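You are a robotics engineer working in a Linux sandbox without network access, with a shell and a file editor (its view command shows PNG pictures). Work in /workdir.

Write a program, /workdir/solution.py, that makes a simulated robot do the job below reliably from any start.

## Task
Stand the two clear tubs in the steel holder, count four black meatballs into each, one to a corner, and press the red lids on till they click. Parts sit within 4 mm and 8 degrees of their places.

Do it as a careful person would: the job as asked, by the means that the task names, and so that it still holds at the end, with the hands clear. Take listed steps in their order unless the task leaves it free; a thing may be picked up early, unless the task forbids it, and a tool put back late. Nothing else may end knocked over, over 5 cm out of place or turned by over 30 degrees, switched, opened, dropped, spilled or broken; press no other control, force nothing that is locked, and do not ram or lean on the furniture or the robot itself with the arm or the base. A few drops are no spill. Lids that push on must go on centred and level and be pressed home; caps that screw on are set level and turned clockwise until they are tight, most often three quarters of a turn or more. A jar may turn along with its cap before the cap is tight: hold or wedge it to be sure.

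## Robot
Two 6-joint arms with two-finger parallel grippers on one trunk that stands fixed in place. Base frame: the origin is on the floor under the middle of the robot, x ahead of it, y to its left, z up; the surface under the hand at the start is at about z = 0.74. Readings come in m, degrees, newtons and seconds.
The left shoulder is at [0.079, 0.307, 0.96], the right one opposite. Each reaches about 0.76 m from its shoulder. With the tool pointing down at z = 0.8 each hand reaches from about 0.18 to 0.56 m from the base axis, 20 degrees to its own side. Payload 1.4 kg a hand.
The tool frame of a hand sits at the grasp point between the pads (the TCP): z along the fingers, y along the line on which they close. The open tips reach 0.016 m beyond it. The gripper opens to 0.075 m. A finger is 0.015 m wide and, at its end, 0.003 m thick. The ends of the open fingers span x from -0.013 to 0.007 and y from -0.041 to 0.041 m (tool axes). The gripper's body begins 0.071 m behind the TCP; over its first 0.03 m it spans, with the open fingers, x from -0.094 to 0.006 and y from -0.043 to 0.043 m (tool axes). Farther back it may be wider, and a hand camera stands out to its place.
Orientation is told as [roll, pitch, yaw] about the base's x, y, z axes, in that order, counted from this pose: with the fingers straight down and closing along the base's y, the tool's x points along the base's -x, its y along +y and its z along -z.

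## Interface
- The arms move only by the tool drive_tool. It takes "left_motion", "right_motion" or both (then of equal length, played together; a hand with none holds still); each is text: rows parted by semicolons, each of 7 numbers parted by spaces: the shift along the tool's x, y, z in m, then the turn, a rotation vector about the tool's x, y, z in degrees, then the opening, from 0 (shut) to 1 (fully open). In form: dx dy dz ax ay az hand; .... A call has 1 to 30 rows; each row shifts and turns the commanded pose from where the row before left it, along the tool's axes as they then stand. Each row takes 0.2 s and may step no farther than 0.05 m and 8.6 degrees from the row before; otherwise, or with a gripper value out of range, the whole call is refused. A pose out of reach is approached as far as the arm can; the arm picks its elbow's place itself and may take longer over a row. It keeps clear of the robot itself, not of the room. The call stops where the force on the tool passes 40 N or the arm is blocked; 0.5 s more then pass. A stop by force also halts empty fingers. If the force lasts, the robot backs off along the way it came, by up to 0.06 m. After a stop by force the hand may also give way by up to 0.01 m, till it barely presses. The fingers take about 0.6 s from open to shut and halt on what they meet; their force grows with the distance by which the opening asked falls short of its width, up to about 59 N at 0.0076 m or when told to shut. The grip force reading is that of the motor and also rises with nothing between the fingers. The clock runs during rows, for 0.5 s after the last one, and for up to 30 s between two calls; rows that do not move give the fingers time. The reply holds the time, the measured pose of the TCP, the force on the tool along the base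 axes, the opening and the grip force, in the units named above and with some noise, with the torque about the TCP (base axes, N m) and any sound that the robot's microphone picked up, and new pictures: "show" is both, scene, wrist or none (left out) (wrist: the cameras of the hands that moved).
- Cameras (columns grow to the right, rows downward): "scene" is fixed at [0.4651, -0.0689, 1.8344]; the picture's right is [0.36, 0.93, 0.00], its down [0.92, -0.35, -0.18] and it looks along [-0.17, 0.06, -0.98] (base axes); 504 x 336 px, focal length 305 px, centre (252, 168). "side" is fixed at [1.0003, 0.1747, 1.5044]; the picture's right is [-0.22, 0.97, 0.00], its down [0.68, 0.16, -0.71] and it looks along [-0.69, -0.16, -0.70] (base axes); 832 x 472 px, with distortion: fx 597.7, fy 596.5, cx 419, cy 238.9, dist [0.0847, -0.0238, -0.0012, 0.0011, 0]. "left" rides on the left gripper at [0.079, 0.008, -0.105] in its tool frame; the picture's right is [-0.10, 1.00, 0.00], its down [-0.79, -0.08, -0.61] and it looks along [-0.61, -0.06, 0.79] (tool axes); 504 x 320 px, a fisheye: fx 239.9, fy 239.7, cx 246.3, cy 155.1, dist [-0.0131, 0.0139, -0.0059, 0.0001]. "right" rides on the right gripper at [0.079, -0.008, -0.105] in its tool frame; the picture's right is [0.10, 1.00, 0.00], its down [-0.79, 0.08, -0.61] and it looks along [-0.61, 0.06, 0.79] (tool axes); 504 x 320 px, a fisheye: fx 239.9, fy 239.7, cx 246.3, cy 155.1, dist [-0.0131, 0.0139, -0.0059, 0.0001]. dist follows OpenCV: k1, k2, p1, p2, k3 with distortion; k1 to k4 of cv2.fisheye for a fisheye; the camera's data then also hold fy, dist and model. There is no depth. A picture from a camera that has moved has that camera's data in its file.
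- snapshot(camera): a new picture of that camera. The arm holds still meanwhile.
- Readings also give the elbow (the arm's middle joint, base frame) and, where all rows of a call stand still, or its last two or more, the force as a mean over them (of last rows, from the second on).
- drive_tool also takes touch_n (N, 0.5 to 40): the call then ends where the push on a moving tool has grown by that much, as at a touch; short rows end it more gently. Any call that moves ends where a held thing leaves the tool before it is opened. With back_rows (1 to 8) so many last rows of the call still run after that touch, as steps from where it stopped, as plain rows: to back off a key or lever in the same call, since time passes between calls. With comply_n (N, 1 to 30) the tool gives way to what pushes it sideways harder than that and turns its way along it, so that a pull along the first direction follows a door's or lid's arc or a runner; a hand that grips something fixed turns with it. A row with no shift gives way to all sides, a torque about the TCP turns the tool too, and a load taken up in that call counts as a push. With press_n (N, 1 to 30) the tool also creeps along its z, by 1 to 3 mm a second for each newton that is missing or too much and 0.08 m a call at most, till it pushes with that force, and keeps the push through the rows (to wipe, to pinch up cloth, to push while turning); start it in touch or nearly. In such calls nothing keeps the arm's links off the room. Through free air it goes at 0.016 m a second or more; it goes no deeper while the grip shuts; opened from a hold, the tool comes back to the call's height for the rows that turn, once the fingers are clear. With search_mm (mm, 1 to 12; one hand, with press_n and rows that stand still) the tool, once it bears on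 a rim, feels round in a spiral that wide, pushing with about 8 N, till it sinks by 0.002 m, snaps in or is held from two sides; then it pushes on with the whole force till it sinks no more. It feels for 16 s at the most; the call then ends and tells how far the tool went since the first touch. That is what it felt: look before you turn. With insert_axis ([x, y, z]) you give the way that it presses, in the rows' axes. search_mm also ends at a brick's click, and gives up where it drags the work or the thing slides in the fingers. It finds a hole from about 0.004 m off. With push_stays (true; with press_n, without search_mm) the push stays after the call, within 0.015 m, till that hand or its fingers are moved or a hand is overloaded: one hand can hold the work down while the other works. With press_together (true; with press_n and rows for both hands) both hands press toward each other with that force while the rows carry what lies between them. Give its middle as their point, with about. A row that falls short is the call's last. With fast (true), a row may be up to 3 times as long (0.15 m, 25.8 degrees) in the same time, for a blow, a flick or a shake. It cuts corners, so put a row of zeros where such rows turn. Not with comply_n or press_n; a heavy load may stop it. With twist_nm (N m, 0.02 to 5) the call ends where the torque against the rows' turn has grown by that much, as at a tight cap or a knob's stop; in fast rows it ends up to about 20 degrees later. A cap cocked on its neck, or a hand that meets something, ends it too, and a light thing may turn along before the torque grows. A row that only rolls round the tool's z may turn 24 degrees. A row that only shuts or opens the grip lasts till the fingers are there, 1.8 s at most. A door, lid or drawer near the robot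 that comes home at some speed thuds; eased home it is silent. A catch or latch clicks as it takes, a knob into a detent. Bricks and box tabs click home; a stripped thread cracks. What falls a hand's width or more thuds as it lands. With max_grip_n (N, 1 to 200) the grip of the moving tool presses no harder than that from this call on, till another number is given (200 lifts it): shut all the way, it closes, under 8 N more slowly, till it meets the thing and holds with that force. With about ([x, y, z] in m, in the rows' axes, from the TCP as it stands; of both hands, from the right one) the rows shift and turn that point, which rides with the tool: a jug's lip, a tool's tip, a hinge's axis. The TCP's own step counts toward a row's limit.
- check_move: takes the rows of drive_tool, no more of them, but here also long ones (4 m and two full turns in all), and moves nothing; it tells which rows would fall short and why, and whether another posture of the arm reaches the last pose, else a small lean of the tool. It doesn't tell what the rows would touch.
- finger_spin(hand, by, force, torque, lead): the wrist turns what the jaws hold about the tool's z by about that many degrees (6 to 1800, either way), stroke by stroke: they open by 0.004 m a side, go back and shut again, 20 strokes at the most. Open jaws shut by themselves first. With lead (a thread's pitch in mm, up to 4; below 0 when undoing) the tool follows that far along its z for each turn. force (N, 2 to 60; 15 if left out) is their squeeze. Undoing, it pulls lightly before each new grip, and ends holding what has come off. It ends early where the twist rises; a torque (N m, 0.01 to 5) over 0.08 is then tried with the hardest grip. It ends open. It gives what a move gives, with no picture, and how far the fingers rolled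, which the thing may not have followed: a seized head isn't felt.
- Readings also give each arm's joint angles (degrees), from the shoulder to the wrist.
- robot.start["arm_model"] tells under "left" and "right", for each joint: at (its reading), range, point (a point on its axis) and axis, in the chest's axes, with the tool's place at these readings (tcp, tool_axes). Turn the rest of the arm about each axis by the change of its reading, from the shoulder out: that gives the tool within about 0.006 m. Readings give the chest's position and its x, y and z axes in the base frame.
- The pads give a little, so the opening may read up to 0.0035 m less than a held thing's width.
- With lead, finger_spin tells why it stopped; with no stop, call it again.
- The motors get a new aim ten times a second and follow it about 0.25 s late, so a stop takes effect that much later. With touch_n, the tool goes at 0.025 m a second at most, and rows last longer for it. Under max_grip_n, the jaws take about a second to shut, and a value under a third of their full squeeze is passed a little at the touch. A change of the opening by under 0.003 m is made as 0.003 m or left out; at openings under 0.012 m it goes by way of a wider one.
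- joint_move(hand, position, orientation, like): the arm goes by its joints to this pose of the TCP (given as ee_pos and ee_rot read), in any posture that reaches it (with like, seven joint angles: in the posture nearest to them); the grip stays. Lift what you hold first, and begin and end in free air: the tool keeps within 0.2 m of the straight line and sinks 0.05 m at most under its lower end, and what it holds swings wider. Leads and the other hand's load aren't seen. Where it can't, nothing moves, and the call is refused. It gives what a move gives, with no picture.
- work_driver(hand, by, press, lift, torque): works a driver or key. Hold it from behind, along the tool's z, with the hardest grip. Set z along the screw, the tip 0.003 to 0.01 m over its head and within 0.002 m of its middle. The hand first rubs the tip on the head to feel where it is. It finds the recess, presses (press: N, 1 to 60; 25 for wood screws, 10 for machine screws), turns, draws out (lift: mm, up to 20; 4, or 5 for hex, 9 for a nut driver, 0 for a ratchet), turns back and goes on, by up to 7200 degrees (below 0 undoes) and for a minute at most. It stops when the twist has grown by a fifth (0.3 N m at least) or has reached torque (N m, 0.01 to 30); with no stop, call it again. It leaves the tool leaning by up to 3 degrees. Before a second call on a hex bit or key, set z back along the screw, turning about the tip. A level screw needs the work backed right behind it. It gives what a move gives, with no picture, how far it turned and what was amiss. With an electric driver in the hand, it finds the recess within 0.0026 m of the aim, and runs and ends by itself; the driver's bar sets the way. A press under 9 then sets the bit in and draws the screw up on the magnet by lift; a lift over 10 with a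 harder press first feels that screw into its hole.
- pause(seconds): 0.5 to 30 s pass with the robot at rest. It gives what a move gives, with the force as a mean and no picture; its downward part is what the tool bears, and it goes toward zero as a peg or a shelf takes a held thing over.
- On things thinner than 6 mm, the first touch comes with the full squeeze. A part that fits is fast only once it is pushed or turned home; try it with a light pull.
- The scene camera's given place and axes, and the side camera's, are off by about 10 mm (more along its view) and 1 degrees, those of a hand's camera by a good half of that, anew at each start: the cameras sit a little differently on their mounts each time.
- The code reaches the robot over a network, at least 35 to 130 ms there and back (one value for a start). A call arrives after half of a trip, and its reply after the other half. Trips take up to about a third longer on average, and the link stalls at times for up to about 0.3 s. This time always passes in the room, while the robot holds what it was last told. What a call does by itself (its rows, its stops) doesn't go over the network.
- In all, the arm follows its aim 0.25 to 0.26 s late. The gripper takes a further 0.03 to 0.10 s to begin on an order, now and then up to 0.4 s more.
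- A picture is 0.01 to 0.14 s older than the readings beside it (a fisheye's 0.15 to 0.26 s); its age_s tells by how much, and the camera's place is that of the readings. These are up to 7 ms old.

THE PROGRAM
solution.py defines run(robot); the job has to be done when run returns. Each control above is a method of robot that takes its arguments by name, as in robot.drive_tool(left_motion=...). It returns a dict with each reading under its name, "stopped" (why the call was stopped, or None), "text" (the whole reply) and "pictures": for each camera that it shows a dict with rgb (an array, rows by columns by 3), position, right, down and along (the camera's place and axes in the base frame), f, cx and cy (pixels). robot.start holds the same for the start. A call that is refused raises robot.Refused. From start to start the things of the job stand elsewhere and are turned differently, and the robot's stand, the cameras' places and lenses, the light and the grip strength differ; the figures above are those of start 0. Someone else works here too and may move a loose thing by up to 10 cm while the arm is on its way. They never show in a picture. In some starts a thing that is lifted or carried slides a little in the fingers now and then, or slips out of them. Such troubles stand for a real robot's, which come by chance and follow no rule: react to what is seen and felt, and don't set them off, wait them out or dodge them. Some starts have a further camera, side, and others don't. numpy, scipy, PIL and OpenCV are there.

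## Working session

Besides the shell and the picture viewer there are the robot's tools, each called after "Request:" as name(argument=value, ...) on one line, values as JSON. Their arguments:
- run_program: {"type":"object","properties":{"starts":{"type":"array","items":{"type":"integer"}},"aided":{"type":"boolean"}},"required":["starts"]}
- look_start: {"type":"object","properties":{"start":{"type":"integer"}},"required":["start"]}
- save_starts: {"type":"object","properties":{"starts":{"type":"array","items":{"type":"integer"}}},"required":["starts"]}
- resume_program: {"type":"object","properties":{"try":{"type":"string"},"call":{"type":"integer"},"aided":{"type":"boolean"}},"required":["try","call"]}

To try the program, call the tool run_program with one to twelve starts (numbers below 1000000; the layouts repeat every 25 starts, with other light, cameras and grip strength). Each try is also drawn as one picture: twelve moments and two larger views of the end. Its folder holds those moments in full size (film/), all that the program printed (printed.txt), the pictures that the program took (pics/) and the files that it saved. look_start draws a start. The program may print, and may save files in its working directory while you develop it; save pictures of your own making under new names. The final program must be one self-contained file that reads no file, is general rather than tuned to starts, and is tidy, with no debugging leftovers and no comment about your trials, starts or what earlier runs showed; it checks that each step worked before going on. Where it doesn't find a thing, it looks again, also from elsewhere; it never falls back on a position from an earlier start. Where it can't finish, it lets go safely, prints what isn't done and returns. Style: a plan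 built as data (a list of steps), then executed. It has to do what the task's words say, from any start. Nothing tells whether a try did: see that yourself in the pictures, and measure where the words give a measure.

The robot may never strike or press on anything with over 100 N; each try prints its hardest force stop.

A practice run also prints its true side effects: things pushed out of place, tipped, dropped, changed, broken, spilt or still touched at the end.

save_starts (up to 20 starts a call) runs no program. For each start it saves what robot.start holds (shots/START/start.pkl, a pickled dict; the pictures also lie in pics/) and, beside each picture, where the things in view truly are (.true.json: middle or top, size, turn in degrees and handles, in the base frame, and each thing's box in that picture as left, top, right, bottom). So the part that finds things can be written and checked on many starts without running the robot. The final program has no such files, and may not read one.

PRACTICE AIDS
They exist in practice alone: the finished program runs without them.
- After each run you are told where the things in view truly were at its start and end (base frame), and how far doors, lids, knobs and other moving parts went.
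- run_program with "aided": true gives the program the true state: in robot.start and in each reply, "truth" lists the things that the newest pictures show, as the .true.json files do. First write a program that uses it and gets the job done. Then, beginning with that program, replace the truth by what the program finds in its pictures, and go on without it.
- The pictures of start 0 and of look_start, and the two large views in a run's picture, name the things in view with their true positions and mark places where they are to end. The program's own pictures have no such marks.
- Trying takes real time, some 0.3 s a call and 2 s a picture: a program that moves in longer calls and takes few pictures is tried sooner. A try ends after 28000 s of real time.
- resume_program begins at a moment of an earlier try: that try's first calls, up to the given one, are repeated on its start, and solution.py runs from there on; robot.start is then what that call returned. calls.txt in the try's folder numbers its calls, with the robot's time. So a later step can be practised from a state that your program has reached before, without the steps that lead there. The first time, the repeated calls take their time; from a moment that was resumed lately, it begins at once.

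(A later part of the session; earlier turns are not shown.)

```bash
cd /workdir; cat src/80_moves.py src/90_job.py
```

```text
# ---------------------------------------------------------------- choosing grasps and ways

# How a kind is taken: the height of the grip on it, the openings to come with, the squeeze, the width that it then
# has, in how many turns it can be taken, and how far the hand must rise till the fingertips are clear of it.
Handling = namedtuple("Handling", "height openings force width turns clear")
HANDLING = {"tub": Handling(0.0215, (FULL_OPENING,), 12, 0.0655, 4, 0.024),
            "lid": Handling(0.019, (0.042,), 30, 0.021, 12, 0.018),
            "ball": Handling(0.0, (0.043, 0.037), 5, 0.0275, 24, 0.026)}
Grasp = namedtuple("Grasp", "cost arm thing hold opening")

GRIP_POINT = np.array([-0.001, 0, 0.0095])      # the spot between the pads that bears a thing, in tool axes
VIEW_POINT = np.array([0.024, 0, 0.07])         # a spot that the hand's camera sees well, in front of the fingers
PITCHES = np.radians([-20, -10, 0, 10, 20, 28, 35, 41, 46, 50])
HOVER = 0.055
PARKED = np.radians([-45, 5, 90, 85, 90, 0])


def hand_poses(point, tool_point, turns=24):
    """Tool poses, in many turns and leans, that bring a point of the tool to this point."""
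    rots = [turn([0, 0, 2 * np.pi * k / turns]) @ turn([0, -pitch, 0]) @ TOOL_DOWN for k in range(turns) for pitch in PITCHES]
    return np.array([pose(rot, point - rot @ tool_point) for rot in rots])


def raised(poses, height, way=UP):
    return pose(None, height * way) @ poses


def quarters(where):
    return np.array([where @ flat(0, 0, 0, k * np.pi / 2) for k in range(4)])


def load_spheres(arm):
    """Spheres (x, y, z, radius) in tool axes that enclose what the hand holds."""
    if not arm.held:
        return []
    if arm.held.kind == "ball":
        return [(*arm.hold[:3, 3], BALL_RADIUS)]
    ticks = np.linspace(-1, 1, 4) * (HALF_SIZES[arm.held.kind] - 0.005)
    return [(*apply(arm.hold, [x, y, 0.008]), 0.008) for x in ticks for y in ticks]


def pose_costs(bench, arm, goals, opening, without=None, wanted=0.008, load=()):
    """How awkward each tool pose is: joints near their ends, a leaning hand, things close by. Also the link angles."""
    links, room = arm.reach(goals)
    costs, fine = np.full(len(goals), np.inf), room > 0.5 * DEG
    if fine.any():
        hard, soft = bench.gaps(*arm.spheres(links[fine], opening, load), without)
        crowded = (np.maximum(wanted - hard, 0) / wanted * 2) ** 2 + np.maximum(wanted / 4 - hard, 0) / 0.0002
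        lean = np.arccos(np.clip(-goals[fine, 2, 2], -1, 1))
        costs[fine] = (crowded.sum(1) + (np.maximum(wanted + 0.004 - soft, 0) / 0.008) ** 2
                       + (np.maximum(12 * DEG - room[fine], 0) / (4 * DEG)) ** 2 + (lean / (25 * DEG)) ** 2)
    return costs, links


def way_costs(start, ends):
    return np.abs(ends - start) @ np.array([0.3, 0.3, 0.3, 0.3, 1.0, 0.5])


def grasps(bench, arm, thing, target):
    """The best way for the arm to take the thing at each opening, so that it can also set it on the target."""
    handling = HANDLING[thing.kind]
    holds = hand_poses(handling.height * UP, GRIP_POINT, handling.turns)
    above = arm.reach(raised(thing.pose @ holds, HOVER))[1] > 0
    for opening in handling.openings:
        costs, links = pose_costs(bench, arm, thing.pose @ holds, opening, thing)
        costs = np.where(above, costs + way_costs(arm.links(), links), np.inf) + (opening < handling.openings[0])
        fine = np.isfinite(costs)
        if thing.kind != "ball" and fine.any():
            ends, there = zip(*(pose_costs(bench, arm, end @ holds[fine], opening, thing) for end in quarters(target)))
            costs[fine] += np.min(np.array(ends) + way_costs(links[fine], np.array(there)), axis=0)
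        yield Grasp(costs.min() + 8 * max(0.85 - thing.score, 0), arm, thing, holds[costs.argmin()], opening)


def drop_poses(arm, cell, rim, opening, centre):
    """Tool poses that hold a ball's centre over the cell with the fingertips just above the rim."""
    goals = hand_poses(cell, centre)
    spheres = np.array(hand_spheres(opening, arm.mount[:3, 3]))
    tips = spheres[spheres[:, 2] > 0]
    goals[:, 2, 3] = rim + 0.005 - (goals[:, 2, :3] @ tips[:, :3].T - tips[:, 3]).min(1)
    return goals


def route(bench, arm, end):
    """The postures, from the present one to the end, between which even arcs keep the arm and its load clear."""
    start, load = arm.links(), load_spheres(arm)
    ends = arm.tools([start, end])

    def gap(postures):
        hard, soft = bench.gaps(*arm.spheres(postures, arm.opening, load), arm.held)
        return np.minimum(hard.min(1), soft + 0.004)

    routes, at_ends = [[start, end]], gap([start, end])
    for lift in (0.005, 0.025, 0.05, 0.09, 0.14):
        top = ends[:, 2, 3].max() + lift
        tops = [arm.reach(raised(at, top - at[2, 3]), near)[0][0] for at, near in zip(ends, (start, end))]
        routes += [[start, tops[0], end], [start, tops[1], end], [start, *tops, end]]
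    best = None
    for postures in routes:
        samples = np.concatenate([np.linspace(a, b, 3 + int(np.abs(b - a).max() / (2.5 * DEG))) for a, b in zip(postures, postures[1:])])
        gone = np.linalg.norm(arm.tools(samples)[:, None, :3, 3] - ends[:, :3, 3], axis=-1)
        wanted = np.minimum((at_ends - 0.003 + 0.25 * gone).min(1), 0.018 if arm.ready else 0.04)
        lack = (wanted - gap(samples)).max()
        if lack <= 0:
            return postures
        best = min(best or (lack, postures), (lack, postures), key=lambda pair: pair[0])
    return best[1]


# ---------------------------------------------------------------- doing the job

def tolerance(shift, rise, tilt, yaw):
    return np.sqrt(np.diag(spread(shift, rise, tilt, yaw)))


LOOSELY, CLOSELY, FINELY = tolerance(0.002, 0.002, 3, 3), tolerance(0.0012, 0.003, 2, 2), tolerance(0.0007, 0.002, 1.0, 0.9)
PRESS_FORCES = (12, 22, 32)


class Setback(Exception):
    """Something did not go as planned; the step is taken up afresh."""


class Worker:
    """Does the steps of the plan with one arm at a time, the other one parked."""

    def __init__(self, robot):
        self.robot = robot
        self.arms = [Arm(robot, "right"), Arm(robot, "left")]
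        self.active, self.bench, self.cameras, self.searches = None, None, {}, 0

    # ---- looking

    def fixed_views(self):
        """New pictures of the fixed cameras, with the robot blanked out, in the station frame once that is known."""
        views = []
        for name in ("scene", "side"):
            if name not in self.robot.start["pictures"]:
                continue
            view = View(self.robot.snapshot(camera=name)["pictures"][name])
            view.free = view.free.copy()
            cover(view, view.free, apply(inverse(view.told), list(itertools.product(*zip(*slab(*SHELF)[1:])))), 4)
            for arm in self.arms:
                centres, radii = arm.spheres(arm.links(), arm.opening)
                for centre, radius in zip(apply(inverse(view.told) @ arm.station, centres[0]), radii):
                    cover(view, view.free, centre + square(0, 0, radius + 0.01, radius + 0.01, 0))
            if name not in self.cameras:
                view.doubt = mount_doubt(view)
                found = self.find_station(view)
                if not found:
                    continue
                self.cameras[name] = inverse(found.pose)
            view.pose, view.doubt = self.cameras[name], spread(0.002, 0.001, 0.2, 0.2)
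            views.append(view)
        return views

    def find_station(self, view):
        """The fit of the station to a view in the base frame. The first one founds the station frame."""
        found = find_holder(view, TABLE_HEIGHT + BOARD_THICKNESS, station_edges)
        if found and not self.bench:
            self.bench = Bench(found[0])
            for arm in self.arms:
                arm.station = found[0]
        return found and found[1]

    def look(self, arm):
        """A view of the hand's camera. It tells how the hand holds its load, and where the hand is."""
        view = arm.view()
        if arm.held:
            self.see_load(arm, view)
        fit = self.bench.register(view)
        if fit:
            arm.learn_place(view, fit)
        view.placed = bool(fit)
        return view

    def see_load(self, arm, view):
        kind, seen = arm.held.kind, inverse(arm.mount) @ arm.hold
        to_thing = carry_over(pose(arm.hold[:3, :3].T, HANDLING[kind].height * UP))
        play = np.diag(np.square([0.003, 0.0007, 0.003, 1.0 * DEG, 4 * DEG, (4 if kind == "lid" else 1.0) * DEG]))
        doubt = to_thing @ play @ to_thing.T if kind != "ball" else spread(0.002, 0.002, 0.01, 0.01)
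        fit = fit_edges(view, EDGES[kind], seen, doubt, tries=30)
        if fit.count >= 3 and fit.support > SURE[kind] - 0.05:
            arm.hold = arm.mount @ fit.pose
        if kind != "tub":
            cover(view, view.free, apply(inverse(arm.mount) @ arm.hold, outline_points(kind)))

    def peer(self, arm, point, farther=0.0, avoid=()):
        """Moves the hand to where its camera sees the point well, in another turn than the poses to avoid, and looks."""
        goals = hand_poses(point, VIEW_POINT + farther * unit(VIEW_POINT - arm.mount[:3, 3]))
        wanted = 0.02 if arm.ready else 0.05
        costs, links = pose_costs(self.bench, arm, goals, arm.opening, arm.held, wanted, load_spheres(arm))
        costs += way_costs(arm.links(), links)
        for other in avoid:
            costs += 6 * np.maximum(goals[:, :3, 1] @ other[:3, 1] - 0.6, 0) / 0.4
        if not costs.min() < 60:
            raise Setback("no place to look from")
        self.travel(arm, links[costs.argmin()])
        return self.look(arm)

    def survey(self, thorough=False):
        """Takes stock from the fixed cameras and, if thorough, from a hand's camera all round the board."""
        views = []
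        if thorough:
            self.searches += 1
            for x, y in square(*BOARD[:2], 0.11, 0.13, 0)[:, :2]:
                arm = self.arms[int(apply(self.bench.station, [x, y, 0])[1] > 0.03)]
                self.take_turn(arm)
                views.append(self.peer(arm, np.array([x, y, 0]), 0.06 + 0.03 * (self.searches % 3)))
        self.take_turn(None)
        fixed = self.fixed_views()
        for view in fixed[:1]:
            self.bench.follow_holder(view)
        self.bench.take_stock(fixed + [view for view in views if view.placed])

    # ---- moving

    def check(self, arm, stopped):
        """Raises a setback if the load has left the hand or the move was cut short."""
        if arm.held and arm.opening < HANDLING[arm.held.kind].width - 0.006:
            lost, arm.held = arm.held, None
            self.bench.loose.append(Thing(lost.kind, flat(*(arm.pose @ arm.hold)[:2, 3], 0), 0.5))
            raise Setback(f"the {lost.kind} slipped out")
        if stopped:
            raise Setback(f"the {arm.hand} arm stopped: {stopped}")

    def travel(self, arm, end, show=True):
        postures = route(self.bench, arm, end) if self.bench else [arm.links(), end]
        self.check(arm, arm.follow(np.concatenate([arm.arc(a, b) for a, b in zip(postures, postures[1:])]), show=show))

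    def travel_to(self, arm, goal):
        self.travel(arm, arm.reach(goal)[0][0])

    def glide(self, arm, goal, speed=0.08, **options):
        self.check(arm, arm.glide(goal, speed, **options))

    def trim(self, arm, goal, within, tries=7):
        there = arm.trim(goal, within, tries)
        self.check(arm, arm.reply["stopped"])
        return there

    def park(self, arm):
        self.travel(arm, np.r_[PARKED[:5], np.clip(arm.links()[5], -1, 1)], show=False)

    def take_turn(self, arm):
        """Parks the arm at work and, unless arm is None, gets that one ready."""
        if self.active and self.active is not arm:
            self.park(self.active)
        self.active = arm
        if arm and not arm.ready:
            self.calibrate(arm)

    def calibrate(self, arm):
        """Learns how the camera sits on the hand and where the hand truly is, from three sides of the holder."""
        views, poses, mounted = [], [], False
        for farther in (0.13, 0.10, 0.07, 0.13, 0.16, 0.10, 0.13):
            view = self.peer(arm, self.bench.holder[:3, 3] + 0.02 * np.array([0, -1, 0]), farther, poses[-2:])
            if not mounted:
                mounted = arm.find_mount()
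                view = self.look(arm)
            poses.append(arm.pose)
            views += [view] * view.placed
            if len(views) == 3:
                arm.ready = True
                self.bench.map_pile(views)
                return
        raise Setback(f"the {arm.hand} camera does not find the holder")

    # ---- taking things

    def best_grasp(self, things, arms, target):
        options = []
        for arm in arms:
            extra = 2.0 * (arm is not self.active) + 1.5 * (not arm.ready)
            if things and things[0].kind == "ball":
                drops = drop_poses(arm, target[:3, 3], target[2, 3] + 0.02, 0.036, GRIP_POINT)
                extra += pose_costs(self.bench, arm, drops, 0.036)[0].min()
            options += [g._replace(cost=g.cost + extra) for thing in things for g in grasps(self.bench, arm, thing, target)]
        return min((g for g in options if g.cost < 80), key=lambda g: g.cost, default=None)

    def choose(self, kind, target):
        """The best grasp of any loose thing of the kind, with its arm ready; searches if none is known."""
        for search in (None, False, True):
            if search is not None:
                self.survey(search)
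            while True:
                grasp = self.best_grasp([thing for thing in self.bench.loose if thing.kind == kind], self.arms, target)
                if not grasp:
                    break
                was_ready = grasp.arm.ready
                self.take_turn(grasp.arm)
                if was_ready:
                    return grasp
        raise Setback(f"no {kind} is found within reach")

    def sight(self, arm, thing, span):
        """Looks at the thing and at what lies round it."""
        kinds = {other.kind for other in self.bench.loose} if span > 0.05 else {thing.kind}
        if thing not in self.bench.refresh(self.look(arm), thing.pose[:3, 3], span, kinds):
            self.bench.forget(thing)
            raise Setback(f"the {thing.kind} is not where it was seen")

    def fetch(self, kind, target):
        """Has a thing of the kind in hand, gripped so that it can be set on the target; returns the arm."""
        for arm in self.arms:
            if arm.held:
                self.take_turn(arm)
                return arm
        grasp, handling = self.choose(kind, target), HANDLING[kind]
        arm, thing = grasp.arm, grasp.thing

        def goal(height=0.0):
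            return raised(thing.pose @ grasp.hold, height, thing.pose[:3, 2])

        for _ in range(4):
            if abs(arm.opening - grasp.opening) > 0.003:
                arm.set_fingers(grasp.opening)
            self.travel_to(arm, goal(HOVER))
            self.sight(arm, thing, 0.12)
            grasp = self.best_grasp([thing], [arm], target)
            if not grasp:
                thing.score -= 0.3
                raise Setback(f"the {kind} is out of reach")
            if np.abs(arm.miss(goal(HOVER)) / tolerance(0.015, 0.02, 12, 16)).max() < 1:
                break
        if abs(arm.opening - grasp.opening) > 0.003:
            arm.set_fingers(grasp.opening)
        self.glide(arm, goal(handling.clear), show=True)
        self.sight(arm, thing, 0.03)
        self.trim(arm, goal(handling.clear), CLOSELY)
        self.glide(arm, goal(), 0.05)
        if arm.miss(goal())[2] < -0.007:
            self.glide(arm, goal(handling.clear))
            raise Setback(f"the fingers came down on the {kind}")
        self.trim(arm, goal(), LOOSELY, 3)
        arm.set_fingers(0, handling.force)
        if abs(arm.opening - handling.width) > 0.005:
            arm.set_fingers(grasp.opening)
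            self.glide(arm, goal(HOVER))
            self.bench.vain.append((kind, thing.pose))
            raise Setback(f"the fingers missed the {kind}")
        self.bench.loose.remove(thing)
        arm.held, arm.hold = thing, inverse(arm.pose) @ thing.pose
        arm.hold[1, 3] -= apply(arm.hold, handling.height * UP)[1]
        self.glide(arm, goal(0.035))
        return arm

    # ---- setting things down

    def line_up(self, arm, target, clear):
        """Brings the load level and square over the target, this far above it; returns the goal at any height."""
        ends = quarters(target)
        costs, links = pose_costs(self.bench, arm, ends @ inverse(arm.hold), HANDLING[arm.held.kind].openings[0])
        end = ends[(costs + way_costs(arm.links(), links)).argmin()]

        def goal(height=0.0):
            return raised(end @ inverse(arm.hold), height)

        self.travel_to(arm, goal(clear + 0.02))
        if not self.look(arm).placed:
            self.survey()
            raise Setback("the holder is not where it was seen")
        self.glide(arm, goal(clear), show=True)
        for _ in range(4):
            self.look(arm)
            near = np.abs(arm.miss(goal(clear)) / FINELY).max() < 2.5
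            if self.trim(arm, goal(clear), FINELY) and near:
                break
        return goal

    def let_go(self, arm, opening, rise=0.03):
        thing, arm.held = arm.held, None
        thing.pose = arm.pose @ arm.hold
        arm.set_fingers(opening)
        self.glide(arm, raised(arm.pose, rise), 0.06)
        return thing

    def seat(self, pocket):
        arm = self.fetch("tub", self.bench.seat(pocket))
        clear = POCKET_RIM - PLATE_TOP + 0.003
        goal = self.line_up(arm, self.bench.seat(pocket), clear)
        self.glide(arm, goal(0.001), 0.03, show=True)
        self.look(arm)
        low = apply(arm.pose @ arm.hold, square(0, 0, TUB_HALF, TUB_HALF, 0))[:, 2]
        if low.max() > POCKET_RIM - 0.003:
            self.glide(arm, goal(clear + 0.01))
            raise Setback("the tub caught on the holder")
        self.let_go(arm, FULL_OPENING)
        self.inspect(arm, pocket)
        if not pocket.tub:
            self.survey()
            raise Setback("the tub does not stand in the holder")

    def inspect(self, arm, pocket):
        """Looks into a pocket: whether a tub stands there, and how, and which of its corners hold a ball."""
        seat, poses = self.bench.seat(pocket), []
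        for _ in range(3):
            view = self.peer(arm, apply(seat, [0, 0, 0.015]), 0, poses)
            poses.append(arm.pose)
            if not view.placed:
                continue
            fit = self.bench.fit(view, "tub", seat, spread(0.0015, 0.003, 3, 2))
            off = six_of(inverse(seat) @ fit.pose)
            if fit.support > SURE["tub"] - 0.05 and np.abs(off / tolerance(0.004, 0.004, 5, 6)).max() < 1 and not pocket.tub:
                pocket.tub = Thing("tub", seat, 2.0)
            if pocket.tub:
                self.follow_tub(view, pocket)
                scores = [best_ball(view, pocket.cell(corner), 0.004)[0] for corner in CORNERS]
                pocket.filled = {corner for corner, score in zip(CORNERS, scores) if score > 0.3 or corner in pocket.filled}
                return

    def follow_tub(self, view, pocket):
        """Averages what a view shows of a seated tub into its pose."""
        seat = self.bench.seat(pocket)
        fit = self.bench.fit(view, "tub", pocket.tub.pose, spread(0.001, 0.0003, 0.2, 1.0))
        if view.placed and fit.support > SURE["tub"] - 0.1:
            off = (six_of(inverse(seat) @ fit.pose) + six_of(inverse(seat) @ pocket.tub.pose)) / 2
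            pocket.tub.pose = seat @ flat(*off[:2], 0, off[5])

    def fill(self, pocket, corner):
        arm = self.fetch("ball", pose(None, pocket.cell(corner)))
        opening = arm.opening + 0.008

        def goals():
            return drop_poses(arm, pocket.cell(corner), pocket.rim()[2, 3], opening, arm.hold[:3, 3])

        costs, links = pose_costs(self.bench, arm, goals(), opening)
        best = (costs + way_costs(arm.links(), links)).argmin()
        self.travel_to(arm, raised(goals()[best], 0.02))
        if not self.look(arm).placed:
            self.survey()
            raise Setback("the holder is not where it was seen")
        self.glide(arm, goals()[best], 0.06)
        self.trim(arm, goals()[best], tolerance(0.0015, 0.002, 4, 4))
        self.let_go(arm, opening, 0.015)
        self.inspect(arm, pocket)

    def close(self, pocket):
        arm = self.fetch("lid", pocket.rim())
        goal = self.line_up(arm, pocket.rim(), 0.005)
        self.glide(arm, goal(), 0.03, free=False)
        clicked = False
        for force in PRESS_FORCES:
            self.check(arm, arm.push(goal(), -force * UP))
            clicked = "click" in arm.reply["text"]
            if clicked:
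                break
        arm.relax()
        if not clicked:
            self.glide(arm, goal(0.02))
            raise Setback("the lid did not click")
        pocket.lid = self.let_go(arm, 0.042)

    # ---- the plan

    def begin(self):
        for arm in self.arms:
            self.park(arm)
        views = self.fixed_views()
        self.bench.take_stock(views)

    def is_done(self, step):
        pocket = self.bench.pockets[step.pocket]
        return {"seat": pocket.tub, "fill": step.corner in pocket.filled, "close": pocket.lid}[step.action]

    def do(self, step):
        pocket = self.bench.pockets[step.pocket]
        for _ in range(ATTEMPTS):
            if self.is_done(step):
                break
            try:
                getattr(self, step.action)(pocket, *[step.corner] * (step.action == "fill"))
            except Setback as setback:
                print(f"{step.action} {step.pocket}: {setback}")
        return bool(self.is_done(step))


Step = namedtuple("Step", "action pocket corner", defaults=(None,))
PLAN = ([Step("seat", pocket) for pocket in (0, 1)]
        + [Step("fill", pocket, corner) for pocket in (0, 1) for corner in CORNERS]
        + [Step("close", pocket) for pocket in (0, 1)])
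ATTEMPTS = 7


def run(robot):
    worker = Worker(robot)
    worker.begin()
    for step in PLAN:
        if not worker.do(step):
            print("not done:", step)
            break
    worker.take_turn(None)
```

```bash
cd /workdir; cat dev/xlog.py dev/rd.py dev/drops.py dev/cmd.py dev/mk; cat dev/lay.py; ls runs; ls runs/008*; cat runs/008*/notes.txt | cut -c1-200 | head -150
```

```text
import pickle, traceback, time, builtins
LOG=[]; LOOKS=[]; OUT=open('notes.txt','w')
U=np.array([1e3,1e3,1e3,57.3,57.3,57.3])
np.set_printoptions(precision=1,suppress=True,linewidth=250)
def note(*a): builtins.print('[%d]'%(len(LOG)-1),*a,file=OUT,flush=True)
def print(*a): note('PRINT',*a); builtins.print(*a)
NAMES={'tub':'portion','lid':'lid','ball':'ball'}
class Rec:
    def __init__(s,r): s._r=r; s.start=r.start; s.Refused=r.Refused; s.truth=[]; s.F=None; LOG.append(('start',{},r.start)); s.see(r.start)
    def see(s,r):
        if r.get('truth'):
            s.truth=r['truth']; h=[t for t in s.truth if 'holder' in t['name']]
            if h and s.F is None:
                k=np.round((np.array(h[0]['centre'][:2])-[.4293,-.0472])/.035355); s.F=flat(*(np.array([.4293,-.0472])+k*.035355),.75,-135*DEG)
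    def local(s): return [(t['name'],apply(inverse(s.F),t['centre']),t.get('yaw',0)+135,t.get('tilt',0)) for t in s.truth] if s.F is not None else []
    def err(s,kind,where):
        c=apply(where,[0,0,{'tub':.0168,'lid':.0123,'ball':0}[kind]]); T=[t for t in s.local() if NAMES[kind] in t[0]]
        if not T: return ''
        t=min(T,key=lambda t:np.linalg.norm(t[1]-c))
        return 'err %s'%((c-t[1])*1e3)+('' if kind=='ball' else ' yaw %.1f tilt %.1f/%d'%(wrap(yaw_of(where)/DEG-t[2],90),tilt_of(where)/DEG,t[3]))
    def __getattr__(s,n):
        def f(**k):
            r=getattr(s._r,n)(**k); LOG.append((n,k,r)); s.see(r)
            extra=[l for l in r.get('text','').split('\n') if l and not l.startswith(('left_','right_','clock','chest','left joints','right joints','taken'))]
            if extra or r.get('stopped'): note('   >>',r.get('stopped'),extra)
            return r
        return f
def after(cls,name,fn):
    old=getattr(cls,name)
    def new(self,*a,**k):
        n=len(LOG); out=old(self,*a,**k); fn(self,out,len(LOG)-n,*a,**k); return out
    setattr(cls,name,new)
def before(cls,name,fn):
    old=getattr(cls,name)
    def new(self,*a,**k): fn(self,*a,**k); return old(self,*a,**k)
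    setattr(cls,name,new)
def mm(p): return (np.asarray(p)[:3,3]*1e3).round().astype(int).tolist()
R=None; LAST={}
def _look(w,view,n,arm):
    f=LAST.get('fit')
    note('look',arm.hand[0],'%.2f/%d'%(f.support,f.count) if f else 'UNPLACED','local',six_of(inverse(arm.pose)@inverse(arm.local)@arm.pose)*U,('held '+R.err(arm.held.kind,arm.pose@arm.hold)+' in %s'%(six_of(arm.hold)[:3]*1e3)) if arm.held else '')
    LOOKS.append(dict(call=len(LOG)-1,hand=arm.hand,pose=view.pose,doubt=view.doubt,placed=view.placed,mount=arm.mount,opening=arm.opening,held=arm.held and arm.held.kind,hold=arm.hold,truth=R.local(),holder=w.bench.holder,things=[(t.kind,t.pose,t.score) for t in w.bench.things()]))
after(Worker,'look',_look)
after(Bench,'register',lambda b,out,n,view:LAST.update(fit=out))
after(Bench,'refresh',lambda b,out,n,view,middle,span,kinds:note('  shown',['%s %.2f %s'%(t.kind,t.score,R.err(t.kind,t.pose)) if np.linalg.norm(t.pose[:2,3]-middle[:2])<.03 else '%s%s'%(t.kind,mm(t.pose)[:2]) for t in out]))
after(Bench,'take_stock',lambda b,out,n,*a:note('stock',['%s%s%.2f'%(t.kind,mm(t.pose)[:2],t.score) for t in b.loose]))
after(Worker,'trim',lambda w,out,n,arm,goal,*a:note('  trim',n,out,arm.miss(goal)*U))
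after(Worker,'glide',lambda w,out,n,arm,goal,*a,**k:note('  glide',arm.miss(goal)*U,'F',arm.force))
after(Worker,'travel',lambda w,out,n,arm,end,**k:note('  travel',n,mm(arm.pose),(end-arm.links())/DEG))
def _grasp(w,g,n,things,arms,target):
    if g:
        t=g.thing.pose@g.hold; note('grasp',g.arm.hand,g.thing.kind,mm(g.thing.pose),'cost %.1f open %d lean %d yaw %d'%(g.cost,g.opening*1e3,np.arccos(-t[2,2])/DEG,np.arctan2(t[1,1],t[0,1])/DEG))
    else: note('no grasp',len(things))
after(Worker,'best_grasp',_grasp)
after(Arm,'set_fingers',lambda a,out,n,opening,*x,**k:note('  fingers %.1f -> %.1f %.1fN'%(opening*1e3,a.opening*1e3,a.reply[a.hand+'_grasp_force'])))
after(Arm,'find_mount',lambda a,out,n:note('mount',out))
after(Arm,'push',lambda a,out,n,goal,force,*x:note('  push',force,'miss',a.miss(goal)*U,'F',a.force))
after(Worker,'inspect',lambda w,out,n,arm,p:note('inspect',p.tub and R.err('tub',p.tub.pose),len(p.filled),p.tub and [((t[1]-p.tub.pose[:3,3])*1e3).round().astype(int).tolist() for t in R.local() if 'ball' in t[0] and np.linalg.norm(t[1][:2]-p.tub.pose[:2,3])<.045]))
before(Worker,'do',lambda w,step:note('=====',step.action,step.pocket,step.corner,'cpu %d'%time.process_time()))
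_run=run
def run(robot):
    global R
    R=Rec(robot)
    try: _run(R)
    except Exception: note(traceback.format_exc()); raise
    finally: pickle.dump((LOG,LOOKS),open('log.pkl','wb'))
from core import *
from lay import station
def rd(run):
    import glob
    d=glob.glob('/workdir/runs/'+run)[0]; LOG,LOOKS=pickle.load(open(d+'/log.pkl','rb')); return LOG,LOOKS,int(d.split('start')[-1])
def view_of(LOG,K):
    v=View(LOG[K['call']][2]['pictures'][K['hand']]); v.pose,v.doubt,v.placed=K['pose'],K['doubt'],K['placed']; v.free=gripper_mask(v,K['mount'],K['opening']); return v
def bench_of(K,i):
    B=Bench(station(i%25)); B.holder=K['holder']; B.loose=[Thing(*t) for t in K['things']]; return B
from rd import *
def incell(T,near):
    tb=min((t for t in T if 'portion' in t['name']),key=lambda t:np.linalg.norm(np.subtract(t['centre'],near)),default=None)
    if not tb: return None,[]
    F=flat(*tb['centre'][:2],tb['centre'][2]-.0168,(wrap(tb['yaw']+135,90)-135)*DEG)
    return F,[(apply(inverse(F),t['centre'])*1e3,t) for t in T if 'ball' in t['name'] and np.abs(apply(inverse(F),t['centre'])[:2]).max()<.035]
def drops(run):
    LOG,LOOKS,i=rd(run); out=[]
    for c,(n,k,r) in enumerate(LOG):
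        h='right' if 'right_motion' in k else 'left'
        if k.get('max_grip_n')==200 and .022<LOG[c-1][2].get(h+'_gripper_width',0)<.0305 and LOG[c-1][2][h+'_grasp_force']>3:
            F,B=incell(LOG[c-1][2].get('truth') or [],r[h+'_ee_pos'])
            B=[b for b in B if b[0][2]>30]
            if not B: continue
            p=B[0][0]; S=[]
            for d in(0,1,2):
                A=incell(LOG[c+d][2]['truth'],r[h+'_ee_pos'])[1]; S.append(min(A,key=lambda b:np.linalg.norm(b[0][:2]-p[:2])) if A else (np.zeros(3),{'tilt':0}))
            R=F[:3,:3].T@tool_of(r,h)[:3,:3]; s=np.sign(p[:2])
            out.append((i,c,p*[*s,1],[x[0]*[*s,1] for x in S],R[:2,1]*s,np.degrees(np.arccos(-R[2,2])),B[0][1]['tilt'],S[-1][1]['tilt'],r[h+'_gripper_width']-LOG[c-1][2][h+'_gripper_width']))
    return out
if __name__=='__main__':
    np.set_printoptions(precision=1)
    for o in drops(sys.argv[1]): print(o[1],o[2],'->',*o[3],'y',o[4],'lean %d'%o[5],o[6],o[7])
from rd import *
from scipy.optimize import least_squares
def commands(LOG,hand,stop=10**9):
    class R: start=LOG[0][2]
    A=Arm(R,hand); T=A.chain.forward(A.angles)[0][0]; out=[]
    for c,(n,k,r) in enumerate(LOG):
        if n!='drive_tool' or hand+'_motion' not in k: continue
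        if r['stopped'] or c>stop: break
        for row in k[hand+'_motion'].split(';'):
            v=np.array(row.split(),float); T=T@pose(turn(v[3:6]*DEG),v[:3])
        A.read(r); out.append((c,T,A.angles.copy(),np.linalg.norm(A.chain.forward(np.radians(r[hand+'_joint angles'])[JOINTS])[0][0][:3,3]-A.told[:3,3])))
    return A,out
if __name__=='__main__':
    LOG,LOOKS,i=rd('008*'); A,O=commands(LOG,'right',180); print('fk',np.percentile([o[3] for o in O],[50,90,100])*1e3)
    A.chain.low[2]=15*DEG
    def lags(e): 
        E=pose(None,[.4,-.1,.8])@nudge(e)@pose(None,[-.4,.1,-.8])
        return np.array([A.chain.solve((E@T)[None],q)[0][0]-q for c,T,q,_ in O])
    Q=np.array([o[2] for o in O]); FR=np.array([A.friction(q) for q in Q])
    res=lambda e:((np.abs(lags(e)-DROOP)-FR)/SLIP)[Q[:,2]>40*DEG].ravel()
    e=least_squares(res,np.zeros(6),loss='cauchy',x_scale=1e-3,diff_step=None,max_nfev=8).x; print(e*U); L=lags(e)
    for o,l,f in zip(O,L,FR):
        if o[2][2]<37*DEG or 149<o[0]<160: print(o[0],np.degrees(o[2][2]).round(),(l-DROOP)/DEG,(l-DROOP)/f)
#!/bin/sh
cd /workdir; cat src/[0-9]*.py "$@" > solution.py; python dev/lint.py; python -c "import solution"
from core import *
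def station(i):
    T=data.truth(i); h=data.named(T,'holder')
    b=h[0]['centre'] if h else (.4646,-.0826)
    k=np.round((np.array(b[:2])-[.4293,-.0472])/.035355); return flat(*(np.array([.4293,-.0472])+k*.035355),.75,-135*DEG)
if __name__=='__main__':
  print(set(t['name'] for i in range(25) for t in data.truth(i)))
  for i in range(25):
    F=station(i); T=data.truth(i); f=lambda t:(apply(inverse(F),t['centre'])*1e3).round().astype(int).tolist()
    print(i,F[:2,3].round(3),'tub',[f(t)+[int(wrap(t['yaw']+135,90)),t['tilt']] for t in data.named(T,'portion')],'lid',[f(t)+[int(wrap(t['yaw']+135,90)),t['tilt']] for t in data.named(T,'lid')])
    print('    ',' '.join('%d,%d,%d'%tuple(f(t)) for t in data.named(T,'ball')))
  print(data.named(data.truth(1),'shirt'))
003_start6
004_start1
004_start16
004_start7
005_start16
006_start16
006_start7
007_start16
008_start16
calls.txt
film
film.png
log.pkl
notes.txt
pics
printed.txt
solution.py
[1]   travel 1 [224, -500, 1022] [-0.1  0.   0.1 -0.1  0.1  0. ]
[2]   travel 1 [256, 466, 1023] [-0.1  0.   0.5  0.2  0.1  0.7]
[4] stock ['tub[-95, -114]0.83', 'tub[53, -122]0.80', 'lid[163, -82]0.94', 'lid[161, 48]0.94', 'ball[64, 155]0.98', 'ball[17, 157]0.96', 'ball[-85, 112]0.92', 'ball[179, 119]0.85', 'ball[170, 173]0.80
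[4] ===== seat 0 None cpu 15
[4] grasp right tub [53, -122, 0] cost 7.3 open 75 lean 0 yaw 0
[5]   travel 1 [39, 7, 189] [-0.3  0.1  0.  -0.  -0.1 -0. ]
[5] look r 0.88/130 local [-0.3 -0.2 -0.1 -0.1  0.1 -0. ] 
[6]   fingers 30.0 -> 29.5 0.1N
[7]   fingers 75.0 -> 75.0 0.2N
[7] mount True
[7] look r 0.89/131 local [-2.5  2.1 -0.1 -0.2 -0.3  0. ] 
[8]   travel 1 [-1, -15, 166] [ 0.2  0.2 -0.1 -0.2  0.1 -0.1]
[8] look r 0.86/113 local [-1.9 -0.2 -0.6  0.  -0.1 -0.1] 
[9]   travel 1 [18, -28, 135] [ 0.1 -0.  -0.2  0.3 -0.1  0. ]
[9] look r 0.86/152 local [-0.3  0.  -0.4 -0.2  0.1  0. ] 
[9] grasp right tub [53, -122, 0] cost 3.4 open 75 lean 0 yaw -90
[10]   travel 1 [53, -122, 86] [ 0.1  0.4 -0.6  0.6  0.1  0.1]
[10] look r 0.85/118 local [-0.3  0.2 -0.8 -0.3  0.2 -0. ] 
[10]   shown ['ball[-16, -152]', 'tub 1.65 err [ 0.9 -1.2  0.2] yaw -0.2 tilt 0.6/0']
[10] grasp right tub [51, -123, 0] cost 2.6 open 75 lean 0 yaw -90
[11]   glide [-0.7 -0.1  0.7 -0.   0.   0. ] F [2.7 0.2 0.2]
[11] look r 0.82/108 local [-0.3  0.3 -1.1 -0.3 -0.1 -0.2] 
[11]   shown ['tub 1.64 err [ 1.3 -1.4  0.6] yaw 0.0 tilt 0.6/0']
[11]   trim 0 True [-1.1 -0.3  2.   0.1  0.3  0.4]
[12]   glide [ 0.7 -0.3 -0.2  0.   0.2  0. ] F [-0.1 -0.   0.7]
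[12]   trim 0 True [ 0.7 -0.3 -0.2  0.   0.2  0. ]
[13]   fingers 0.0 -> 65.5 8.4N
[14]   glide [ 0.1  1.  -1.4  0.1 -0.2  0.1] F [ 0.9 -0.2 -0.9]
[15]   travel 1 [-46, 9, 69] [ 0.1 -0.3 -0.1 -0.2 -0.   0. ]
[15] look r 0.82/188 local [ 0.7 -0.3  0.1 -0.   0.7 -0.1] held err [-0.9 -0.4 -0.4] yaw 0.4 tilt 3.2/0 in [ 0.1  0.7 31.8]
[16]   glide [-0.8 -1.4  1.5 -0.3  0.1 -0.3] F [ 4.8 -1.3  0. ]
[16] look r 0.82/169 local [ 0.7  0.6 -0.3  0.2  0.8  0.1] held err [-0.5 -0.6 -0.3] yaw 0.3 tilt 1.0/3 in [ 0.2  0.9 31.6]
[22]   trim 6 True [-0.5 -0.1 -0.4 -0.3 -0.9  0.3]
[23] look r 0.83/170 local [ 0.5  0.7 -0.2  0.2  0.7  0.2] held err [-0.6 -0.2  0.2] yaw 1.1 tilt 1.0/3 in [-0.   1.  31.7]
[27]   trim 4 True [-0.4  0.4 -0.4 -0.1 -0.9  0.3]
[28]   glide [-0.6  0.8 -1.9  0.  -0.2 -0.4] F [ 5.7 -1.3  0.2]
[28] look r 0.81/161 local [ 1.1  0.3 -0.1 -0.   0.6  0. ] held err [-0.9 -1.  -0. ] yaw 0.9 tilt 0.8/4 in [ 0.8  1.1 30.9]
[29]   fingers 75.0 -> 75.0 0.0N
[30]   glide [ 3.1 -1.9 -0.3 -0.1 -0.4 -0.2] F [ 3.8 -1.9  0.7]
[31]   travel 1 [-37, 29, 90] [-0.   0.7 -2.   0.3  0.   0. ]
[31] look r 0.76/177 local [-1.  -0.5 -0.1 -0.1  0.5  0.1] 
[31] inspect err [-1.4 -0.1 -0.6] yaw -0.0 tilt 0.0/0 0 []
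[31] ===== seat 1 None cpu 24
[31] grasp right tub [-95, -114, 0] cost 6.6 open 75 lean 19 yaw -90
[32]   travel 1 [-94, -112, 88] [ 0.1 -0.2  0.8 -0.3 -0.5  0.3]
[32] look r 0.75/78 local [-0.1  1.  -1.1 -0.1  0.1 -0.1] 
[32]   shown ['ball[-135, -52]', 'tub 1.62 err [-0.8 -1.  -0.1] yaw -0.5 tilt 0.5/0']
[32] grasp right tub [-99, -115, 0] cost 5.4 open 75 lean 19 yaw -88
[33]   glide [ 4.  -2.3 -4.7 -0.2 -0.6 -0. ] F [5.2 0.6 1.1]
[33] look r 0.80/79 local [-0.9  1.  -0.8 -0.1  0.3  0.2] 
[33]   shown ['tub 1.66 err [-0.7 -1.2  0.5] yaw 0.1 tilt 0.2/0']
[37]   trim 4 True [ 0.2 -0.1 -1.5  0.7  0.6 -0.3]
[38]   glide [-0.9 -2.2 -0.7 -0.1  0.1  0.1] F [1.2 1.6 1.8]
[39]   trim 1 True [-0.7 -0.3 -0.7  0.5  0.1 -0.1]
[40]   fingers 0.0 -> 65.5 8.4N
[41]   glide [ 1.7 -1.4 -0.5 -0.  -0.1 -0. ] F [ 0.8  0.3 -2. ]
[42]   travel 1 [54, 9, 72] [ 0.1  0.   0.1 -0.2 -0.1  0.1]
[42] look r 0.76/174 local [-0.6  1.5 -0.1 -0.  -0.1  0. ] held err [-0.2 -0.5 -1.2] yaw 1.0 tilt 0.5/0 in [ 5.7  0.3 32.7]
[43]   glide [-0.4 -1.1 -0.7  0.1  0.1  0. ] F [0.1 0.6 1.2]
[43] look r 0.75/174 local [-0.6  1.7 -0.1  0.1  0.   0. ] held err [-0.8  0.5 -0.2] yaw 0.0 tilt 0.6/1 in [ 5.2 -0.2 32.5]
[44]   trim 1 True [ 0.3 -0.3 -1.  -0.1 -0.7 -0.2]
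[45]   glide [ 0.1 -0.6  0.1 -0.1 -0.1  0.1] F [0.2 0.4 0.7]
[45] look r 0.75/156 local [-0.4  0.8 -0.  -0.1 -0.  -0.1] held err [-6.  -0.7 -4.1] yaw 0.1 tilt 0.5/1 in [ 1.4 -0.  37.3]
[46]   fingers 75.0 -> 75.0 0.0N
[47]   glide [ 0.6 -0.2  0.1 -0.1 -0.3  0. ] F [ 0.3  0.6 -1.2]
[48]   travel 1 [37, 9, 96] [ 0.1  0.2 -0.2  0.1  0.  -0.2]
[48] look r 0.82/175 local [-0.5  1.4  0.1  0.2  0.  -0.1] 
[48] inspect err [-0.2 -0.4 -0.6] yaw 0.0 tilt 0.0/0 0 []
[48] ===== fill 0 (-0.016, 0.016) cpu 28
[48] grasp right ball [179, 119, 13] cost 0.8 open 43 lean 0 yaw -120
[49]   fingers 43.0 -> 43.0 0.1N
[50]   travel 1 [179, 120, 79] [ 0.1  0.2  0.   0.1 -0.1 -0.1]
[50] look r 0.81/138 local [ 0.6  1.  -0.5  0.5 -0.  -0.2] 
[50]   shown ['ball 1.86 err [1.1 0.5 1.2]', 'ball[64, 156]', 'lid[162, 49]']
[50] grasp right ball [179, 120, 14] cost 0.3 open 43 lean 0 yaw -120
[51]   glide [ 0.3 -0.7 -0.7  0.  -0.  -0.1] F [-0.1 -0.1  1.1]
[51] look r 0.79/124 local [ 0.6  0.9 -0.1  0.3  0.  -0.2] 
[51]   shown ['ball 1.87 err [0.7 0.6 0.9]']
[51]   trim 0 True [ 0.1 -1.1 -1.4 -0.1  0.  -0.1]
[52]   glide [ 1.2 -0.7 -0.9 -0.2 -0.3  0.1] F [ 0.1 -0.1  1.2]
[52]   trim 0 True [ 1.2 -0.7 -0.9 -0.2 -0.3  0.1]
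[53]   fingers 0.0 -> 27.0 6.4N
[54]   glide [ 0.4  0.5  0.8 -0.  -0.  -0.1] F [ 0.5  0.1 -2.4]
[55]   travel 1 [-60, 21, 83] [-0.3  0.2 -0.3  0.  -0.1 -0. ]
[55] look r 0.76/126 local [-0.2  1.9 -0.3  0.2  0.1  0.3] held err [-0.3  1.3  1.5] in [-0.7 -0.5  9.2]
[56]   glide [-0.4  1.7  0.9 -0.   0.2 -0.2] F [-0.1 -0.   0.5]
[57]   trim 1 True [-0.4 -0.1  0.9 -0.6  0.3 -0.2]
[58]   fingers 35.0 -> 35.0 0.1N
[59]   glide [ 1.1 -0.8  0.3 -0.  -0.   0.1] F [-1.1  0.1 -2.3]
[60]   travel 1 [-48, 7, 99] [-0.1  0.3 -0.1  0.1  0.1  0.2]
[60] look r 0.78/123 local [ 0.4  1.3 -0.2  0.1  0.1  0.1] 
[60] inspect err [-1.6  0.2 -0.6] yaw -0.1 tilt 0.0/0 1 [[-10, 17, 15]]
[60] ===== fill 0 (0.016, -0.016) cpu 36
[60] grasp right ball [-16, -152, 13] cost 0.8 open 43 lean 0 yaw -75
[61]   fingers 43.0 -> 43.0 0.1N
[62]   travel 1 [-14, -153, 77] [-0.1  0.1 -0.5  0.2  0.2 -0.2]
[62] look r 0.81/116 local [-0.  -1.1 -1.3 -0.2 -0.2  0.1] 
[62]   shown ['ball 1.85 err [ 1.6 -1.6  0.3]', 'ball[-133, -54]']
[62] grasp right ball [-17, -153, 13] cost 0.4 open 43 lean 0 yaw -74
[63]   glide [-0.4  0.3  0.7 -0.1  0.  -0.1] F [-0.3 -0.3  1.1]
[63] look r 0.81/111 local [ 0.4  0.8 -1.1 -0.1  0.   0. ] 
[63]   shown ['ball 1.84 err [ 1.3 -1.7 -0.4]']
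[64]   trim 1 True [ 0.  -0.8  0.3  0.3 -0.  -0. ]
[65]   glide [ 0.4 -0.9  0.   0.2 -0.2  0.2] F [0.3 0.6 1. ]
[65]   trim 0 True [ 0.4 -0.9  0.   0.2 -0.2  0.2]
[66]   fingers 0.0 -> 25.5 7.6N
[67]   glide [-0.2 -0.2 -0.5  0.1 -0.   0. ] F [ 0.4 -0.2 -0.9]
[68]   travel 1 [-28, -5, 82] [ 0.3 -0.1  0.1 -0.2 -0.1  0.1]
[68] look r 0.77/149 local [-0.6  2.4  0.5  0.1  0.2  0.2] held err [1.3 1.4 1. ] in [-2.1 -1.2  6.1]
[69]   glide [-1.1 -0.2  1.3  0.   0.2  0.1] F [-0.5  0.6  3.1]
[69]   trim 0 True [-1.1 -0.2  1.3  0.   0.2  0.1]
[70]   fingers 33.5 -> 33.5 0.0N
[71]   glide [ 1.3 -0.2 -0.2 -0.  -0.2 -0. ] F [ 0.  -0.3 -1.9]
[72]   travel 1 [-47, 7, 98] [-0.2  0.2 -0.1 -0.1 -0.2 -0.1]
[72] look r 0.77/126 local [ 0.1  1.8 -0.1  0.1  0.1  0.2] 
[72] inspect err [-1.9  0.3 -0.6] yaw -0.3 tilt 0.0/0 2 [[13, -19, 15], [-10, 17, 15]]
[72] ===== fill 0 (-0.016, -0.016) cpu 44
[72] grasp right ball [170, 173, 13] cost 1.1 open 43 lean 0 yaw -120
[73]   fingers 43.0 -> 42.5 0.1N
[74]   travel 1 [173, 173, 77] [ 0.2 -0.  -0.2  0.  -0.   0.1]
[74] look r 0.80/132 local [-0.3 -0.  -0.6  0.4  0.3 -0.3] 
[74]   shown ['ball 1.75 err [ 2.3 -0.3  0.4]', 'lid[161, 46]']
[74] grasp right ball [170, 174, 13] cost 0.4 open 43 lean 0 yaw -120
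[75]   glide [ 0.1 -1.3 -0.  -0.2  0.1  0.2] F [ 0.6 -0.8  2.2]
[75] look r 0.81/123 local [ 0.   0.3 -0.4  0.2  0.2 -0.3] 
[75]   shown ['ball 1.80 err [ 1.9 -0.4  0.1]']
[76]   trim 1 True [ 0.2  0.2 -0.2  0.4 -0.1  0.2]
[77]   glide [ 0.9 -1.5 -0.8 -0.2 -0.3 -0.1] F [-0.1  0.1  0.7]
[77]   trim 0 True [ 0.9 -1.5 -0.8 -0.2 -0.3 -0.1]
[78]   fingers 0.0 -> 26.7 6.1N
[79]   glide [-0.5  0.   0.5  0.1  0.1 -0. ] F [ 0.3  0.4 -2.6]
[80]   travel 1 [-62, -11, 82] [-0.3  0.1 -0.3  0.1  0.2 -0.1]
[80] look r 0.78/136 local [-0.8  0.1  0.6  0.2 -0.2  0.1] held err [-0.8 -0.3 -0.9] in [-1.6  1.4 11.8]
[81]   glide [-1.7  0.3  1.4  0.2  0.2  0. ] F [-6.2  1.  -1.2]
[83]   trim 2 True [-0.1 -0.2 -0.8  0.1 -0.   0. ]
[84]   fingers 34.7 -> 34.8 0.1N
[85]   glide [ 0.5 -0.3  5.  -0.   0.   0. ] F [ 2.5 -0.7  0.1]
[86]   travel 1 [-59, 1, 102] [ 0.1  0.6  0.2  0.2 -0.  -0.1]
[86] look r 0.81/130 local [-1.8  0.8  0.7  0.2 -0.1 -0.1] 
[86] inspect err [-1.7  0.3 -0.6] yaw -0.3 tilt 0.0/0 3 [[13, -19, 15], [-17, -14, 15], [-10, 17, 15]]
[86] ===== fill 0 (0.016, 0.016) cpu 51
[86] grasp right ball [17, 157, 14] cost 0.9 open 43 lean 0 yaw -30
[87]   fingers 43.0 -> 42.8 0.0N
[88]   travel 1 [18, 158, 77] [ 0.1 -0.3  0.2 -0.  -0.   0.1]
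[88] look r 0.79/130 local [-1.9  0.9  0.9  0.1  0.2 -0.2] 
[88]   shown ['ball 1.79 err [0.6 2.6 1.5]', 'ball[64, 156]', 'ball[-67, 170]']
[88] grasp right ball [16, 158, 16] cost 0.3 open 43 lean 0 yaw -30
[89]   glide [-1.6 -0.4  0.8 -0.2  0.2  0. ] F [ 1.3 -0.5  1.9]
[89] look r 0.67/129 local [-0.4  0.5  0.6 -0.   0.1  0. ] 
[89]   shown ['ball 1.74 err [1.1 1.8 1.6]']
```

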